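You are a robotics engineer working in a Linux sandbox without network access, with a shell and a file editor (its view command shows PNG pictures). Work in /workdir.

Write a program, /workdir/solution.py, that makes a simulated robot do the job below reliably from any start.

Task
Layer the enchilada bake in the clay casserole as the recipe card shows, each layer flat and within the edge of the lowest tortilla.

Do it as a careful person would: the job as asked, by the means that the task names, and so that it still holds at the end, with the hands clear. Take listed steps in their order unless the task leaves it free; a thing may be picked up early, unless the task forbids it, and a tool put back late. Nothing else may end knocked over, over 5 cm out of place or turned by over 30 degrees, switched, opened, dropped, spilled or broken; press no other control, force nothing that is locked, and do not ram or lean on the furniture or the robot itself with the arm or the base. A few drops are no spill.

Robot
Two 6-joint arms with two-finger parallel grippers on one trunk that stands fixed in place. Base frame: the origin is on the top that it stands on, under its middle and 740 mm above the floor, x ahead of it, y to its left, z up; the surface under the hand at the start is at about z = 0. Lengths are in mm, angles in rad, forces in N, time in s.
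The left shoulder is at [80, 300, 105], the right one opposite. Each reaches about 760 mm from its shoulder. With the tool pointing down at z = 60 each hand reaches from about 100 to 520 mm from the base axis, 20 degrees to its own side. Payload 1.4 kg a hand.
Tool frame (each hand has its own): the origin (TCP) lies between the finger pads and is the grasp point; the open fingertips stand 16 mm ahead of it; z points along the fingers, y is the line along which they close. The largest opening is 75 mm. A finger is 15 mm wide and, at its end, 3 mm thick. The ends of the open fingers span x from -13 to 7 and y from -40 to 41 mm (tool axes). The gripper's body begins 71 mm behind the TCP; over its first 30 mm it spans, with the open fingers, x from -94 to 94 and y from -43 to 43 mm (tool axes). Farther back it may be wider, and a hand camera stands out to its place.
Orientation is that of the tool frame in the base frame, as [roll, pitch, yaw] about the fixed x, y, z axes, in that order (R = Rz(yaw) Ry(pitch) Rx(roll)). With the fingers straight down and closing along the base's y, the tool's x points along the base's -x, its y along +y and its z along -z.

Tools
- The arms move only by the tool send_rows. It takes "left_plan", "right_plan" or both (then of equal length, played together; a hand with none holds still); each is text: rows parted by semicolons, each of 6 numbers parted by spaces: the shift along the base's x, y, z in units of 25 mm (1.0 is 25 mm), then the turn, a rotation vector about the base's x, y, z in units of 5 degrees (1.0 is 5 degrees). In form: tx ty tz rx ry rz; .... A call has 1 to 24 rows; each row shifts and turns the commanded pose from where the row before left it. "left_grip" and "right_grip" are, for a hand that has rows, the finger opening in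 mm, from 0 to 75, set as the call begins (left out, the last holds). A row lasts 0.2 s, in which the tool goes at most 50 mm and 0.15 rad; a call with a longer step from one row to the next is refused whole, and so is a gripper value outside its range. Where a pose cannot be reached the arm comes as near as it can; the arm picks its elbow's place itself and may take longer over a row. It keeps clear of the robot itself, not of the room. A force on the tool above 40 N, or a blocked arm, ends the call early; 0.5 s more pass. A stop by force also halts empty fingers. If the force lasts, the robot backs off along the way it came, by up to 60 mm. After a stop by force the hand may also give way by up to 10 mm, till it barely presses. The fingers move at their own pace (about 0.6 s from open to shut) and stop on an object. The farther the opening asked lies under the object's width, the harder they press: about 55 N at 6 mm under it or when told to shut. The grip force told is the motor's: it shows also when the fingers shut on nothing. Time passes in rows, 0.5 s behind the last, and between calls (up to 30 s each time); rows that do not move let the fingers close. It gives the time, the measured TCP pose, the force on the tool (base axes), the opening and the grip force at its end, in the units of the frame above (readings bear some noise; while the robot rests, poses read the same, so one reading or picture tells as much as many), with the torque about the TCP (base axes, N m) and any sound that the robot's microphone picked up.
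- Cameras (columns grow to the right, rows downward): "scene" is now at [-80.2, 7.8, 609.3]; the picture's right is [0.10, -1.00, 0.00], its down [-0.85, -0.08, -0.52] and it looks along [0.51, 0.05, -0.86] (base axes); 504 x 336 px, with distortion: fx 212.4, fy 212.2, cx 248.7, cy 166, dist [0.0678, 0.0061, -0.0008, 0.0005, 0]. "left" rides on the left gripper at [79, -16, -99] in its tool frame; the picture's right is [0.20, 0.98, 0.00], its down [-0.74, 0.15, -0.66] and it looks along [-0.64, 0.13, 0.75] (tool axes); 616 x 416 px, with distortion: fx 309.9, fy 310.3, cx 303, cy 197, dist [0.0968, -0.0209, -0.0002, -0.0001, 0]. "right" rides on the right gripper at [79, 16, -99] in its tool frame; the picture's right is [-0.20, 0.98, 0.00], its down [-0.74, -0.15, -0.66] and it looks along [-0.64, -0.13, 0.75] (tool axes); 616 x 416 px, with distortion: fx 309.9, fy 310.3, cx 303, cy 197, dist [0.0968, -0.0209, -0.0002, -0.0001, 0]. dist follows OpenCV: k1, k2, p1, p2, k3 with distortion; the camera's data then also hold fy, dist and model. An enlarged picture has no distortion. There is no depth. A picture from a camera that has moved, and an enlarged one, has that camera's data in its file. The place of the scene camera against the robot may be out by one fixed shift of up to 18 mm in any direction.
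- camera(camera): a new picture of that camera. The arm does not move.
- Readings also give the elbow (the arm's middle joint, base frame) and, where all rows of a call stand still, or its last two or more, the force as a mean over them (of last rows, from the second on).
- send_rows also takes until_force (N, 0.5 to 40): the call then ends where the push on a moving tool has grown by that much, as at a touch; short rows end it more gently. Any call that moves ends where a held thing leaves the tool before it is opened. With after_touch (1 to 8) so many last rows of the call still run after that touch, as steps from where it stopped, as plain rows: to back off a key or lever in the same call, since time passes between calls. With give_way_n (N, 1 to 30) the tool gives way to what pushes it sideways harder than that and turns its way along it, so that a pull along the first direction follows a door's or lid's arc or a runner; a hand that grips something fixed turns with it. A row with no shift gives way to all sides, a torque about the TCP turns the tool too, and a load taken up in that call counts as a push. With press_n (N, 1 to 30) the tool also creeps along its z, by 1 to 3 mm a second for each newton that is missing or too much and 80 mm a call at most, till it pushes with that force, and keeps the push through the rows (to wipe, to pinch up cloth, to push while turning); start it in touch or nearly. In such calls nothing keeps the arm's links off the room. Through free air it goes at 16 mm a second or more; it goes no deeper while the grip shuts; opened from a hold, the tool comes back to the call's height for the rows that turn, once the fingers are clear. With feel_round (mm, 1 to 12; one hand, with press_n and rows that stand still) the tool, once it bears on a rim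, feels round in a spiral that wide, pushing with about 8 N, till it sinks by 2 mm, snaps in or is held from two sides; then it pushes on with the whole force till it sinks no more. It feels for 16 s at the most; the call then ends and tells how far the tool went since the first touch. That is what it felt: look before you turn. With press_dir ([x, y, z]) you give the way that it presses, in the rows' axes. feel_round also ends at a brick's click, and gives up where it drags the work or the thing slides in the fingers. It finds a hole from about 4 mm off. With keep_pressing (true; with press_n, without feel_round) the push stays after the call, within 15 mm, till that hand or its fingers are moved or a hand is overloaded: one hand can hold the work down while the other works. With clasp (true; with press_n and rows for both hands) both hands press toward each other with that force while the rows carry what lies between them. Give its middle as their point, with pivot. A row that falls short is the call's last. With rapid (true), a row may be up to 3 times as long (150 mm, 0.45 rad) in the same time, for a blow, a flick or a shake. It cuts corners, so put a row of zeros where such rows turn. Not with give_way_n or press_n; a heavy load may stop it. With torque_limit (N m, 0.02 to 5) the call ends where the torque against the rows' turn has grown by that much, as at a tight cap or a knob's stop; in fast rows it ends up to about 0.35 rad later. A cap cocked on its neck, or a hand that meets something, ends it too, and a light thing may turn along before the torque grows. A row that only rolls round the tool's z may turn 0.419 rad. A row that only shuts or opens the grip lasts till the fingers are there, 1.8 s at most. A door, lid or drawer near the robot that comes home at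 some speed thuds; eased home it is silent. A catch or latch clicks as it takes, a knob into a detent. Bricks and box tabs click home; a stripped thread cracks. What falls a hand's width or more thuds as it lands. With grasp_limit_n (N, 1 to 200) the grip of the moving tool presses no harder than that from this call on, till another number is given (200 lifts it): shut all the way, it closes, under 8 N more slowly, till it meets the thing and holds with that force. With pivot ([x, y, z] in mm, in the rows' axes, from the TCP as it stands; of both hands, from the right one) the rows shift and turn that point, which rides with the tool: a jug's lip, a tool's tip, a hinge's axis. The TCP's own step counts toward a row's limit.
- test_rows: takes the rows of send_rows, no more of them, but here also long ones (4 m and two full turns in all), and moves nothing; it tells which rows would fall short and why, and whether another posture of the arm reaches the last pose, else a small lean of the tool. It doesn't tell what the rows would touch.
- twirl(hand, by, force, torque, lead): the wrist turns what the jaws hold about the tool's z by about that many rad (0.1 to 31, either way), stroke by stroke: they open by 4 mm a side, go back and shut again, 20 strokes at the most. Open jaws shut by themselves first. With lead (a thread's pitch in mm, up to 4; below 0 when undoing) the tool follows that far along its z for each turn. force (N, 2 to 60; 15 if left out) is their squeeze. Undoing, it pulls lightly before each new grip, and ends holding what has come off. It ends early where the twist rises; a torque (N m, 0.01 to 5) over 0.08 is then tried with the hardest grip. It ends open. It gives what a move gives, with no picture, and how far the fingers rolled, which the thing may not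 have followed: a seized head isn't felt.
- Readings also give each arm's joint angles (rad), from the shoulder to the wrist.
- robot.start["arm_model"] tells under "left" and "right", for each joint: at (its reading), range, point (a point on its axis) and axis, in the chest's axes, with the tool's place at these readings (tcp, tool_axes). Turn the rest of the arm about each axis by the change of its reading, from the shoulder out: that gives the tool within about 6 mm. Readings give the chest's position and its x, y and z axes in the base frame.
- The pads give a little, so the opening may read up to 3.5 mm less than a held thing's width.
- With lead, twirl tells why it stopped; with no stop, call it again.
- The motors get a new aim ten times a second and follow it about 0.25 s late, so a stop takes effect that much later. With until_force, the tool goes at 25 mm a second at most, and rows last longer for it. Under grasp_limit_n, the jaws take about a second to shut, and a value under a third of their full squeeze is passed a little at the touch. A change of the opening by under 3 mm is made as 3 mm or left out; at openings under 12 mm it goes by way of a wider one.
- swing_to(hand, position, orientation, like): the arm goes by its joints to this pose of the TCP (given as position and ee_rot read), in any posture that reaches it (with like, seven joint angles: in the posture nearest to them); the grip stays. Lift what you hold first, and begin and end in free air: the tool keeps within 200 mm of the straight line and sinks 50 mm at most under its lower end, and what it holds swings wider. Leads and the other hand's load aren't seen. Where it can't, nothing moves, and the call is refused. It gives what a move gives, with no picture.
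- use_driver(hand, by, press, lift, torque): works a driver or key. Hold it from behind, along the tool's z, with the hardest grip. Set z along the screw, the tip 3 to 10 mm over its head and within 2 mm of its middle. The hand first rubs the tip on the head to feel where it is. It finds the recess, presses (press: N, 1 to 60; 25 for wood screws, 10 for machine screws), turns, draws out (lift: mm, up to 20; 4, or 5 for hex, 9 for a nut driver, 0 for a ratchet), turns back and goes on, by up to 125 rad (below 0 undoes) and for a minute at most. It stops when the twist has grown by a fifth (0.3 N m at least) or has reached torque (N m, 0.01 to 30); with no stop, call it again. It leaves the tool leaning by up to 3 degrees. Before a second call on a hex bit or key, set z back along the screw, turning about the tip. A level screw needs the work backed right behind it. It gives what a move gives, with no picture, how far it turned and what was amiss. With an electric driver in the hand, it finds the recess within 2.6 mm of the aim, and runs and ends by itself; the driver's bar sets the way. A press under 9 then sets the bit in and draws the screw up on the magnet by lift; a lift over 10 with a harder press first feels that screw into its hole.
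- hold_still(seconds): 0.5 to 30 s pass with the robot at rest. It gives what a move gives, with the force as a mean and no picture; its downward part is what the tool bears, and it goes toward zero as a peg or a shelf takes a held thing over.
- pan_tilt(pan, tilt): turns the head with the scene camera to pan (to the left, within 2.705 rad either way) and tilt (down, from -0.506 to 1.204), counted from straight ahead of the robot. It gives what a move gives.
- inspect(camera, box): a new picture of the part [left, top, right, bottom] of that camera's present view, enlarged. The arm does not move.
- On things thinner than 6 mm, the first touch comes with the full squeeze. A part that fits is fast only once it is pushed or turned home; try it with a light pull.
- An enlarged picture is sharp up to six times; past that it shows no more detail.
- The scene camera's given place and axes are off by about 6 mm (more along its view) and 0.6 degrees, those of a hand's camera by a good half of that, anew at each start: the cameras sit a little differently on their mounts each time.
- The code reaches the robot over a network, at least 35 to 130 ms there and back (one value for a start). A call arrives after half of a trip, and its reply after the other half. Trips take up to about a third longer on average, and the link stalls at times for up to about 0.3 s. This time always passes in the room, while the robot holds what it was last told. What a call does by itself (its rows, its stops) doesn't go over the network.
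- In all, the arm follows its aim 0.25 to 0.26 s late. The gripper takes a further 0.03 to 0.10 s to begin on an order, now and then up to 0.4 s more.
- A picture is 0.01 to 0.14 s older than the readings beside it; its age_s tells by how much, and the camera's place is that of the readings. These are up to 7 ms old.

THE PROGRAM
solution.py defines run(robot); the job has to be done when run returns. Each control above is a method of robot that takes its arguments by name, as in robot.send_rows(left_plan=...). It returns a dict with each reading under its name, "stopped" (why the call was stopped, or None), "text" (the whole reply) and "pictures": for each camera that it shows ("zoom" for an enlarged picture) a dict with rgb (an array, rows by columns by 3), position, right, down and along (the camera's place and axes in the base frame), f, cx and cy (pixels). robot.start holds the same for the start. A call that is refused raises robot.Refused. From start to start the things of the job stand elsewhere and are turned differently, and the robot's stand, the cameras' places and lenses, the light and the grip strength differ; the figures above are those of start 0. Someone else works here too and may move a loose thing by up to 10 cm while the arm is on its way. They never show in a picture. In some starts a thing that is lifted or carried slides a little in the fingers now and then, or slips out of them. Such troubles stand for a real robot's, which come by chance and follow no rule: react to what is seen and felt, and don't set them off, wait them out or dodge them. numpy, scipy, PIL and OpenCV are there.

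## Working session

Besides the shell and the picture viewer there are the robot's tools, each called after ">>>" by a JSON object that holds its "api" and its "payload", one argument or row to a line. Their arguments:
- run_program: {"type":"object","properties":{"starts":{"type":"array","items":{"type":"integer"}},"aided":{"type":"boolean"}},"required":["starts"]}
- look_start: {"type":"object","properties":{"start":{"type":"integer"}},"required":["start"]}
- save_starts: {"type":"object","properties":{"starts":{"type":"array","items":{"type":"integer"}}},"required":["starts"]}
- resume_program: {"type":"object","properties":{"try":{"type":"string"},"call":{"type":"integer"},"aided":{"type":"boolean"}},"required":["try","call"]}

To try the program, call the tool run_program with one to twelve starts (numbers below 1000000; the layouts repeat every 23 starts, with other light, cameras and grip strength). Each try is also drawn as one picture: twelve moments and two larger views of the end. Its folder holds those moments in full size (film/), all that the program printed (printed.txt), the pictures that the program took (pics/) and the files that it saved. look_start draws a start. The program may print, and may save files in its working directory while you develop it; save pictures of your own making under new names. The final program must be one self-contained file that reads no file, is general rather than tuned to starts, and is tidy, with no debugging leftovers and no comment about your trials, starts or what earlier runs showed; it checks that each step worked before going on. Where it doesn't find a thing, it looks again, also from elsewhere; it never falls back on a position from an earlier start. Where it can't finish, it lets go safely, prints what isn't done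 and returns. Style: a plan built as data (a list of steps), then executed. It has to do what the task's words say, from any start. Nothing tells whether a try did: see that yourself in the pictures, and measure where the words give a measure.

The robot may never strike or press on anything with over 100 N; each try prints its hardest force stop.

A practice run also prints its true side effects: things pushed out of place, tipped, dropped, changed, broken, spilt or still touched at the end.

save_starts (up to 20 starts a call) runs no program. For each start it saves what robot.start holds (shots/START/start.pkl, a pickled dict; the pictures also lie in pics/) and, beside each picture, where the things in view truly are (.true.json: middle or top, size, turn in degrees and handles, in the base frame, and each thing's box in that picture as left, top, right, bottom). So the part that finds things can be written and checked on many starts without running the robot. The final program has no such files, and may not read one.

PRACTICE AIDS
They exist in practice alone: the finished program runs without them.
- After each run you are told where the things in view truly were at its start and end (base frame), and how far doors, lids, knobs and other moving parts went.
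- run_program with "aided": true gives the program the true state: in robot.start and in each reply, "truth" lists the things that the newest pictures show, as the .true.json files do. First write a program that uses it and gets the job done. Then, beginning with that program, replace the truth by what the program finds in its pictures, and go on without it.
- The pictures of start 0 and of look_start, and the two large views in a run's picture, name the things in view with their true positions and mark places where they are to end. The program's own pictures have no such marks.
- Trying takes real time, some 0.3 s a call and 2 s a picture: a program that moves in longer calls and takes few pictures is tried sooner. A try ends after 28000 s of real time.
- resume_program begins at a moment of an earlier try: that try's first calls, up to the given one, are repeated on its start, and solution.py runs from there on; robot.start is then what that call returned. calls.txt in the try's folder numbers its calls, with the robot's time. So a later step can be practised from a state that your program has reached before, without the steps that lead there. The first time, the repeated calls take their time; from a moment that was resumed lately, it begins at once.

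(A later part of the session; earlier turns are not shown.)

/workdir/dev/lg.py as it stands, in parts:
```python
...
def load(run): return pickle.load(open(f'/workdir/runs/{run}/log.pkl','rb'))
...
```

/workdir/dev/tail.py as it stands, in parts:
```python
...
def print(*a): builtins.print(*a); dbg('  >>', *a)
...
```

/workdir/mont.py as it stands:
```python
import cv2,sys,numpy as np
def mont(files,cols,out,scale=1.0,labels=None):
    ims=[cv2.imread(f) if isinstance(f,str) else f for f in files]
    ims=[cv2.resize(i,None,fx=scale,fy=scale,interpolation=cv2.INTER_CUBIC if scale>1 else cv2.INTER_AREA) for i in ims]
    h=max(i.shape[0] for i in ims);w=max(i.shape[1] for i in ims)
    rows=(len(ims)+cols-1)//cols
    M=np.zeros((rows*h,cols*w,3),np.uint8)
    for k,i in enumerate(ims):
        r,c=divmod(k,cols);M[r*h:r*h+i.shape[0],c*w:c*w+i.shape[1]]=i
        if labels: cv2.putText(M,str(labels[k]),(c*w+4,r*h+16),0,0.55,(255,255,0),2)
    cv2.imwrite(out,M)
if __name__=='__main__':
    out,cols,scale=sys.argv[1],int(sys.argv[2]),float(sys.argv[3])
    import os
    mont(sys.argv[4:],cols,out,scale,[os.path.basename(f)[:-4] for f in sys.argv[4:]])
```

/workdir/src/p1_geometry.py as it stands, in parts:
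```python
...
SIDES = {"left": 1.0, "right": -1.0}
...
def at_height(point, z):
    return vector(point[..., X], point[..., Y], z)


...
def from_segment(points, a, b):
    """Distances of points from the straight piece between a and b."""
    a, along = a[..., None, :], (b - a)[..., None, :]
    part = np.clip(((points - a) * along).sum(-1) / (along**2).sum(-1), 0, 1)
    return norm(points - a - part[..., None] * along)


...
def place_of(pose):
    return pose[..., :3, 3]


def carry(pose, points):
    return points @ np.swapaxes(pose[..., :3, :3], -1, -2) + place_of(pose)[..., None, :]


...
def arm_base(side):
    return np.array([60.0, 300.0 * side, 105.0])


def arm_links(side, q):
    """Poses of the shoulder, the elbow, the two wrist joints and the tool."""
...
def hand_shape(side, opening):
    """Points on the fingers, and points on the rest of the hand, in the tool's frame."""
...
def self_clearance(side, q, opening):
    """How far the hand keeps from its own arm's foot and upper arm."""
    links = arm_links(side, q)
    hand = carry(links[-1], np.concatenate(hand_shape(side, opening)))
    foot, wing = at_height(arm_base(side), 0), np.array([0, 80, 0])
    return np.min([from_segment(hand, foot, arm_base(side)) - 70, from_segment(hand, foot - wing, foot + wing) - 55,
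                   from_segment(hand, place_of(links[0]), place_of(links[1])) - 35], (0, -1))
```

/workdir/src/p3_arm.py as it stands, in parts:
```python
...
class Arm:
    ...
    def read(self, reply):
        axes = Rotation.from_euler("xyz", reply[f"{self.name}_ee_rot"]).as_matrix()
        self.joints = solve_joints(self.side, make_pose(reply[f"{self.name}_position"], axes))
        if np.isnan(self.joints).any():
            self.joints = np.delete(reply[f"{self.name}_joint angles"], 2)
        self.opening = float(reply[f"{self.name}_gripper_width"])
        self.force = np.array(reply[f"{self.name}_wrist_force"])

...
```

View /workdir/tmp/v.png

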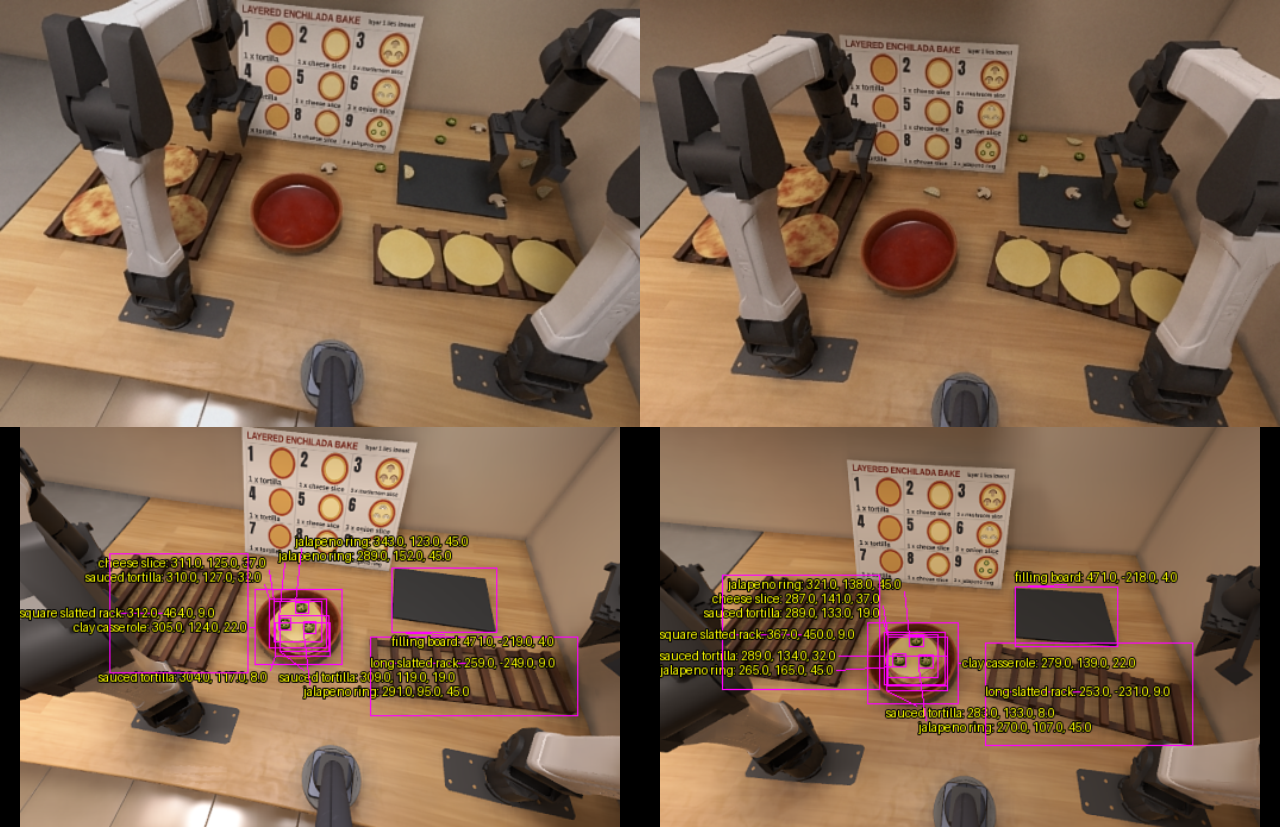

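```bash
cd /workdir; python - <<'E'
exec(open('dev/rp.py').read())
def parts(side,q,opening):
    links = arm_links(side, q); H=np.concatenate(hand_shape(side, opening)); hand = carry(links[-1], H)
    foot, wing = at_height(arm_base(side), 0), np.array([0, 80, 0])
    D=np.array([from_segment(hand, foot, arm_base(side)) - 70, from_segment(hand, foot - wing, foot + wing) - 55, from_segment(hand, place_of(links[0]), place_of(links[1])) - 35])
    return [(round(d.min()),H[d.argmin()].round().tolist(),hand[d.argmin()].round().tolist()) for d in D]
for q in ([0.54,-0.81,2.55,0.99,1.52,-0.95],[0.55,-0.81,2.64,0.91,1.54,-0.93],[0.52,-0.78,2.68,0.85,1.52,-0.96],[0.53,-0.8,2.68,0.84,1.53,-0.96]):
    print(parts(-1,np.array(q),40))
P=[]
for d in glob.glob('runs/020*/log.pkl')+glob.glob('runs/017*/log.pkl'):
    st,calls=pickle.load(open(d,'rb'))
    for i,c in enumerate(calls):
      for h,s in SIDES.items():
        if h+'_plan' in c[1] and ';' in c[1][h+'_plan']:
            q=np.delete(c[3][h+'_joint angles'],2)
            if self_clearance(s,q,c[3][h+'_gripper_width'])<22: P.append((d[5:16],i+1,'leant' in c[3]['text'],[p[0] for p in parts(s,q,c[3][h+'_gripper_width'])],round(q[2],2)))
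print(len(P)); print(*sorted(P,key=lambda p:min(p[3]))[:16],sep='\n')
E
```

```text
[(18, [10.0, 44.0, -80.0], [139.0, -269.0, 130.0]), (80, [6.0, 35.0, -30.0], [163.0, -253.0, 88.0]), (35, [10.0, 44.0, -80.0], [139.0, -269.0, 130.0])]
[(13, [10.0, 44.0, -80.0], [137.0, -270.0, 108.0]), (64, [6.0, 43.0, -48.0], [148.0, -258.0, 80.0]), (28, [10.0, 44.0, -80.0], [137.0, -270.0, 108.0])]
[(16, [10.0, 44.0, -80.0], [141.0, -270.0, 96.0]), (59, [6.0, 43.0, -48.0], [152.0, -259.0, 68.0]), (32, [10.0, 44.0, -80.0], [141.0, -270.0, 96.0])]
[(18, [10.0, 44.0, -80.0], [143.0, -269.0, 97.0]), (62, [6.0, 43.0, -48.0], [155.0, -257.0, 70.0]), (34, [10.0, 44.0, -80.0], [143.0, -269.0, 97.0])]
110
('020_start31', 638, False, [6, 58, 23], np.float64(2.66))
('017_start1/', 357, False, [6, 58, 22], np.float64(2.66))
('020_start31', 635, False, [7, 67, 24], np.float64(2.62))
('017_start1/', 360, False, [8, 50, 24], np.float64(2.7))
('017_start1/', 361, False, [8, 51, 24], np.float64(2.7))
('017_start1/', 362, False, [8, 51, 24], np.float64(2.7))
('020_start11', 297, False, [9, 63, 26], np.float64(2.71))
('020_start20', 350, False, [10, 68, 26], np.float64(2.66))
('017_start8/', 422, False, [11, 70, 30], np.float64(2.64))
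('017_start8/', 425, False, [11, 62, 30], np.float64(2.68))
('017_start8/', 426, False, [11, 62, 31], np.float64(2.68))
('020_start11', 296, False, [12, 80, 30], np.float64(2.62))
('020_start11', 300, False, [12, 57, 29], np.float64(2.75))
('020_start14', 258, False, [12, 60, 29], np.float64(2.64))
('017_start11', 257, False, [12, 67, 28], np.float64(2.69))
('017_start1/', 356, False, [12, 75, 30], np.float64(2.56))
```

```bash
cd /workdir && ls && wc -l src/*.py && cat src/p7_job.py
```

```text
an1.py
an10.py
an11.py
an12.py
an13.py
an14.py
an15.py
an16.py
an17.py
an18.py
an19.py
an2.py
an20.py
an21.py
an22.py
an23.py
an24.py
an25.py
an26.py
an27.py
an28.py
an3.py
an30.py
an31.py
an32.py
an33.py
an34.py
an35.py
an36.py
an37.py
an38.py
an39.py
an4.py
an5.py
an6.py
an7.py
an8.py
an9.py
dbg.txt
dev
dry.sh
dryall.sh
exp.py
exp2.py
exp3.py
exp4.py
kin.py
mk.sh
mont.py
old
pics
runs
shots
solution.py
src
start0
t1.py
t_cal.py
tmp
  203 src/p1_geometry.py
  347 src/p2_camera.py
  154 src/p3_arm.py
  362 src/p4_vision.py
  164 src/p5_room.py
  225 src/p6_skills.py
  394 src/p7_job.py
 1849 total


# ------------------------------------------------------------------------------------- the job

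RECIPE = [(TORTILLA, 1), (CHEESE, 1), (MUSHROOM, 3), (TORTILLA, 1), (CHEESE, 1), (ONION, 3),
          (TORTILLA, 1), (CHEESE, 1), (JALAPENO, 3)]
SPOT_RING = 33.0
SEARCH_FIRST = np.array([460.0, -300.0, 0.0])
TRIES = 6

# Stances for looking round, in degrees: the turn toward the other arm, the pitch and the roll.
ROLLS = [(0, 72, roll) for roll in (0, 55, 110, -55, -110)]
GLANCES = [[(45, 78, 0), (35, 52, 0), (10, 52, 0), (-25, 62, 0)],
           [(55, 66, 40), (25, 62, -40), (-5, 46, 40), (-20, 70, -40)]]


@dataclass
class Held:
    arm: Arm
    kind: Kind
    hold: Hold


class Cook:
    """Keeps track of the table and the stack, and carries out the steps."""

    def __init__(self, robot):
        self.arms = [Arm(robot, name) for name in SIDES]
        self.room, self.head = Room(self.arms), Head(robot)
        self.busy = self.held = None
        self.off_centre, self.height = np.zeros(3), DISH_FLOOR
        self.spots, self.filled = None, []
        self.slat_headings, self.failures = {}, []

    # Getting about

    def go(self, arm, goal, opening=None, load=None, pace=34):
        """Brings an arm to these joint angles, after the other one has made way."""
        if arm is not self.busy:
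            self.busy = None
            for other in self.arms:
                if other is not arm:
                    self.rest(other)
            self.busy = arm
        arm.swing(route(arm, self.room, goal, max(arm.opening, opening or 0), load), pace, grip=opening)

    def rest(self, arm):
        arm.swing(route(arm, self.room, resting(arm, self.room), arm.opening), 34)

    def view(self, arm, points, distance, unlike=()):
        """A shot of some points, unlike some earlier shots, with the fingers shut so that they hide little."""
        self.go(arm, viewpoint(arm, self.room, points, distance, 0, [shot.joints for shot in unlike]), 0)
        return arm.look()

    def glance(self, arm, stances, opening):
        shots = []
        for turn, pitch, roll in stances:
            joints = stance(arm, -arm.side * np.radians(turn), 225, 195, pitch)
            joints[5] = np.radians(roll)
            arm.swing([joints], 36, grip=opening)
            shots.append(arm.look())
        return shots

    # Finding things

    def places(self, *kinds):
        """Where either arm has seen things of these kinds, each thing once."""
        places = []
        for arm in self.arms:
            places += [place for place in map(arm.model.centre, arm.model.known(*kinds))
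                       if all(norm(place - other) > 1.2 * kinds[0].radius for other in places)]
        return places

    def forget(self, kind, place):
        for arm in self.arms:
            if landmark := arm.model.nearest(kind, place, 1.3 * kind.radius):
                arm.model.drop(landmark)

    def miss(self, kind, place):
        """Notes that a thing has gone from a place, and is likely to be near it."""
        self.forget(kind, place)
        self.room.looks[norm((TABLE - place)[..., :2]) < 125] = -1

    def survey(self):
        """Calibrates both arms, and finds the casserole, the sheets, the card and the walls."""
        views, room = [], self.room
        for first, stances in zip((True, False), GLANCES):
            for arm in self.arms:
                model, shots = arm.model, []
                if first:
                    shots = self.glance(arm, ROLLS, 75)
                    model.fit_fingers(shots, arm.opening)
                    shots = [Shot(shot.rgb, shot.joints, model.free_view(arm.opening)) for shot in shots]
                shots += self.glance(arm, stances, 0)
                for shot in 2 * shots:
                    model.move_on(shot.joints)
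                    spot_rounds(model, shot, rough=True)
                views += [(model, shot) for shot in shots]
            room.dish, room.card = next(iter(self.places(DISH)), None), None
            room.card, clearness = find_card(views, room)
            if room.dish is not None and clearness > 0.25:
                break
        else:
            raise Trouble("the casserole or the recipe card is not to be seen")
        right = [view for view in views if view[0].side < 0]
        room.right_wall = -350 - find_wall(right, room, vector(150, -350, 0), vector(650, -350, 0), vector(0, -1, 0))[0]
        room.back_wall = 500 + find_wall(right, room, vector(500, room.right_wall + 20, 0),
                                         vector(500, room.right_wall + 400, 0), vector(1, 0, 0))[0]
        room.racks = [(place, kind.radius + 24) for kind in SHEETS for place in self.places(kind)]

    def search(self, kind):
        """Looks over the least seen parts of the table till a thing of this kind is known."""
        room = self.room
        reach = np.array([norm(TABLE - arm.base) + 30 * arm.side for arm in self.arms])
        likely = room.open_table(TABLE, TABLE + 200 * UP) & (room.distance(TABLE) > 15) & (reach.min(0) > 200)
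        likely = likely * np.interp(reach.min(0), [620, 700], [1, 0]) * np.interp(TABLE[..., X], [100, 350], [0.1, 1])
        for _ in range(24):
            if self.places(kind):
                return
            hint = np.mean([*self.places(*TOPPINGS), SEARCH_FIRST], 0)
            need = likely * 0.04**room.looks * np.exp(-norm(TABLE - hint) / 200)
            cell = np.unravel_index((need * gaussian_filter(need, 3)).argmax(), need.shape)
            arm, near = self.arms[reach[:, cell[0], cell[1]].argmin()], norm(TABLE - TABLE[cell]) < 110
            points = TABLE[near & (need > 0.15 * need[cell])]
            room.looks += 0.5 * (norm(TABLE - TABLE[cell]) < 50)
            with suppress(NoRoom):
                shot = self.view(arm, np.r_[points, ring(TABLE[cell], 25, 8)], 240, arm.shots[-3:])
                spot_rounds(arm.model, shot)
                spot_toppings(arm.model, shot, room, TABLE[cell], 240)
        raise Trouble(f"no {kind.name} is to be seen")

    def choose(self, kind):
        """The thing of this kind that is easiest to fetch, and the arm for it."""
        def cost(arm, place):
            reach, to_dish = norm((place - arm.base)[:2]), norm((self.room.dish - arm.base)[:2])
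            failed = sum(other is arm and norm(there - place) < 30 for other, there in self.failures)
            return (abs(reach - 340) + 3 * max(reach - 540, 0) + 6 * max(to_dish - 520, 0)
                    + 400 * failed + 25 * (arm is not self.busy))

        self.search(kind)
        choice = min(((arm, place) for arm in self.arms for place in self.places(kind)), key=lambda pair: cost(*pair))
        self.failures.append(choice)
        return choice

    def find_dish(self, arm):
        """Has the arm look at the casserole till it knows where that stands."""
        earlier = []
        for distance in (270, 270, 330, 330):
            shot = self.view(arm, ring(self.room.dish, DISH.radius, 20), distance, earlier)
            earlier.append(shot)
            if self.sight_dish(arm, shot):
                return shot
        raise Trouble("the casserole is not where it was")

    def sight_dish(self, arm, shot):
        """Whether the shot shows the casserole; notes where."""
        spot_rounds(arm.model, shot)
        dishes = sorted(arm.model.known(DISH), key=lambda dish: dish.support)
        for dish in dishes[:-1]:
            arm.model.drop(dish)
        if dishes:
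            place = arm.model.centre(dishes[-1])
            if norm(place - self.room.dish) > 30:
                self.forget(DISH, self.room.dish)
            self.room.dish = place
        return bool(dishes) and dishes[-1].support > 0.45

    def stack(self, arm):
        """The middle of the stack's top, as this arm sees it."""
        dishes = arm.model.known(DISH)
        return at_height((arm.model.centre(dishes[0]) if dishes else self.room.dish) + self.off_centre, self.height)

    # Sheets

    def take_sheet(self, kind):
        arm, place = self.choose(kind)
        model, shots = arm.model, []
        if not any(dish.support > 0.45 for dish in model.known(DISH)):
            self.find_dish(arm)
        for _ in range(2):
            shots.append(self.view(arm, ring(place, kind.radius + 35, 20), 250, shots))
            spot_rounds(model, shots[-1])
        sheet = model.nearest(kind, place, 45)
        if sheet is None:
            self.miss(kind, place)
            raise Trouble(f"the {kind.name} is not where it was")
        row = self.places(kind)
        about = bearing(row[1] - row[0]) + np.pi / 2 if kind is CHEESE and len(row) > 1 else self.slat_headings.get(kind)
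        slats = find_slats(model, shots, sheet, about)
        hold = choose_edge(arm, self.room, sheet, slats, self.stack(arm))

        self.go(arm, model.joints(hold.pose(model.centre(sheet), -SLIDE_UNDER, 20, 28)), hold.opening)
        arm.glide(hold.pose(model.centre(sheet), -SLIDE_UNDER, out=26), pace=10)
        if sheet in follow_rounds(model, arm.look()):
            raise Trouble(f"the {kind.name} has been moved")
        centre = model.centre(sheet)
        arm.creep(hold.pose(centre, -SLIDE_UNDER, out=16), tries=2)
        arm.glide(hold.pose(centre, -SLIDE_UNDER), hold.pose(centre), pace=5)
        arm.settle(hold.pose(centre), 2, 1)
        arm.grip(0, grasp_limit_n=SHEET_FORCE)
        model.loosen(sheet, 4)
        follow_rounds(model, arm.look())
        offset = (arm.tip - model.centre(sheet)) @ spin(Z, hold.heading)[:3, :3]
        self.forget(kind, centre)
        if arm.opening < SHEET_THICKNESS / 3:
            self.miss(kind, centre)
            raise Trouble(f"the fingers missed the {kind.name}")
        self.held = Held(arm, kind, replace(hold, offset=at_height(offset, 9)))
        self.slat_headings[kind] = slats[0]
        arm.glide(*peeling(arm, self.room, kind, hold, centre), pace=12)

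    def lay_sheet(self, kind):
        arm = self.held.arm
        hold = choose_trailing(arm, self.room, kind, self.held.hold, self.stack(arm))[0]
        self.go(arm, arm.model.joints(trailing(kind, hold, self.stack(arm))[0]), load=hanging(kind), pace=20)
        self.check_hold(SHEET_THICKNESS)
        aimed = self.stack(arm)
        self.sight_dish(arm, arm.look())
        if norm(self.stack(arm) - aimed) > 25:
            raise Trouble("the casserole has been moved")
        arm.glide(*trailing(kind, hold, self.stack(arm))[1:4], pace=8)
        follow_rounds(arm.model, arm.look())
        stack = self.stack(arm)
        hold = self.line_up(hold, stack)
        arm.creep(hold.pose(stack), tries=2)
        self.check_hold(SHEET_THICKNESS)
        arm.grip(12)
        self.held = None
        arm.glide(hold.pose(stack, out=27), hold.pose(stack, up=50, out=34), pace=10)

    def line_up(self, hold, stack):
        """Draws the sheet sideways, while it is still held, till it lies over the middle of the stack."""
        arm = self.held.arm
        for _ in range(3):
            aside = self.sheet_aside(hold)
            moved = replace(hold, offset=hold.offset - vector(0, np.clip(aside, -12, 12), 0))
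            if abs(aside) < 2.5 or self.room.pose_clearance(arm, moved.pose(stack)[None], 12, low=True) < 2:
                break
            hold = moved
            arm.creep(hold.pose(stack, 10, 11), 4, tries=2)
        return hold

    def check_hold(self, width):
        if self.held.arm.opening < width / 3:
            raise Slipped(f"the {self.held.kind.name} has slipped from the fingers")

    def add_sheet(self, kind):
        if not self.held:
            self.take_sheet(kind)
        self.lay_sheet(kind)

    def check_sheet(self, kind):
        arm = self.busy
        shot = self.find_dish(arm)
        if self.height == DISH_FLOOR:
            model = arm.model
            sheet = model.add(replace(kind, tint=(0, 1, 0)), self.stack(arm) + SHEET_THICKNESS * UP)
            model.fit_rounds(shot, [sheet], (16, 8, 4, 3))
            if sheet.support > 0.5:
                self.off_centre = at_height(model.centre(sheet) - self.stack(arm), 0)
            model.drop(sheet)
        self.height += SHEET_THICKNESS

    # Toppings

    def take_topping(self, kind):
        arm, place = self.choose(kind)
        model, room = arm.model, self.room
        if not any(dish.support > 0.45 for dish in model.known(DISH)):
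            self.find_dish(arm)
        shot = self.view(arm, ring(place, 45, 12), 190)
        follow_rounds(model, shot)
        spot_toppings(model, shot, room, place, 140, 1.0)
        topping = model.nearest(kind, place, 40)
        if topping is None:
            self.miss(kind, place)
            raise Trouble(f"the {kind.name} is not where it was")
        if room.distance(place) < 150:
            room.card = find_card([(model, shot) for shot in arm.shots], room)[0]
        hold, place = choose_pinch(arm, room, topping), model.centre(topping)
        self.go(arm, model.joints(hold.above(place, ABOVE_TOPPING)), min(hold.opening, 75))
        if not follow_topping(model, arm.look(), topping):
            self.miss(kind, place)
            raise Trouble(f"the {kind.name} has been moved")
        centre = model.centre(topping)
        arm.creep(hold.above(centre, 16), 10, within=2.5, tries=2)
        arm.creep(hold.pose(centre), 4, within=1.8, tries=4, lower=2)
        arm.grip(0, grasp_limit_n=PINCH_FORCE)
        self.forget(kind, centre)
        if arm.opening < 14:
            self.miss(kind, centre)
            raise Trouble(f"the fingers missed the {kind.name}")
        self.held = Held(arm, kind, as_if_level(replace(hold, opening=arm.opening + 12), topping, arm.tip - centre))
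        arm.glide(hold.above(centre, ABOVE_TOPPING), pace=12)

    def set_topping(self, kind):
        arm, room = self.held.arm, self.room
        if self.spots is None:
            self.spots = SPOT_RING * level(bearing(arm.base - room.dish) + np.arange(3) * 2 * np.pi / 3)
        options = []
        for index in set(range(len(self.spots))) - set(self.filled):
            lift = self.spots[index] + TOPPING_THICKNESS * UP
            with suppress(Trouble):
                options.append((*choose_setting(arm, room, kind, self.held.hold, self.stack(arm) + lift), index, lift))
        if not options:
            raise Trouble(f"there is no room to set the {kind.name} down")
        hold, _, index, lift = min(options, key=lambda option: option[1])
        aimed = self.stack(arm) + lift
        self.go(arm, arm.model.joints(hold.above(aimed, ABOVE_STACK)), load=hanging(kind), pace=26)
        self.check_hold(hold.opening - 12)
        self.sight_dish(arm, arm.look())
        spot = self.stack(arm) + lift
        if norm(spot - aimed) > 25:
            raise Trouble("the casserole has been moved")
        arm.glide(hold.pose(spot), pace=9)
        arm.settle(hold.pose(spot), 4, 1)
        self.check_hold(hold.opening - 12)
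        arm.grip(hold.opening)
        self.held = None
        self.filled.append(index)
        arm.glide(hold.above(spot, ABOVE_STACK), pace=12)
        arm.look()

    def add_topping(self, kind):
        if not self.held:
            self.take_topping(kind)
        self.set_topping(kind)

    def check_toppings(self, kind):
        self.find_dish(self.busy)
        self.height += TOPPING_THICKNESS
        self.filled = []

    # Troubles and the end

    def back_off(self):
        """Lifts the working hand clear after a step has gone wrong."""
        arm = self.busy
        if arm is None:
            return
        if not self.held and arm.opening < 10:
            arm.grip(14)
        for height in (50, 25, 10):
            poses = np.array([shift(vector(0, 0, height) - back * height * level(bearing(arm.tip - arm.base))) @ arm.pose
                              for back in (0, 0.4, 0.8)])
            usable = joint_room(arm.model.joints(poses)) > 0.01
            if usable.any() and arm.tip[Z] < 80:
                arm.glide(poses[usable.argmax()], pace=10)
                return

    def attempt(self, step):
        """Whether the step worked, after some tries if need be."""
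        for _ in range(TRIES):
            try:
                step.action(self, *step.arguments)
                self.failures = []
                return True
            except Trouble as trouble:
                print(f"{step.words}: {trouble}")
                if isinstance(trouble, Slipped) and self.held:
                    self.miss(self.held.kind, self.busy.tip)
                    self.held = None
                with suppress(Trouble):
                    self.back_off()
        return False

    def clear_hands(self):
        for arm in self.arms:
            self.rest(arm)


@dataclass
class Step:
    words: str
    action: object
    arguments: tuple = ()


def make_plan():
    plan = [Step("look over the table", Cook.survey)]
    for layer, (kind, count) in enumerate(RECIPE, 1):
        add, check = (Cook.add_sheet, Cook.check_sheet) if kind in SHEETS else (Cook.add_topping, Cook.check_toppings)
        plan += [Step(f"layer {layer}, {kind.name} {piece} of {count}", add, (kind,)) for piece in range(1, count + 1)]
        plan.append(Step(f"check layer {layer}", check, (kind,)))
    return plan + [Step("take the hands away", Cook.clear_hands)]


def run(robot):
    cook, plan = Cook(robot), make_plan()
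    for done, step in enumerate(plan):
        if not cook.attempt(step):
            print("Not done:", "; ".join(step.words for step in plan[done:]))
            return
    print("The bake is layered.")
```

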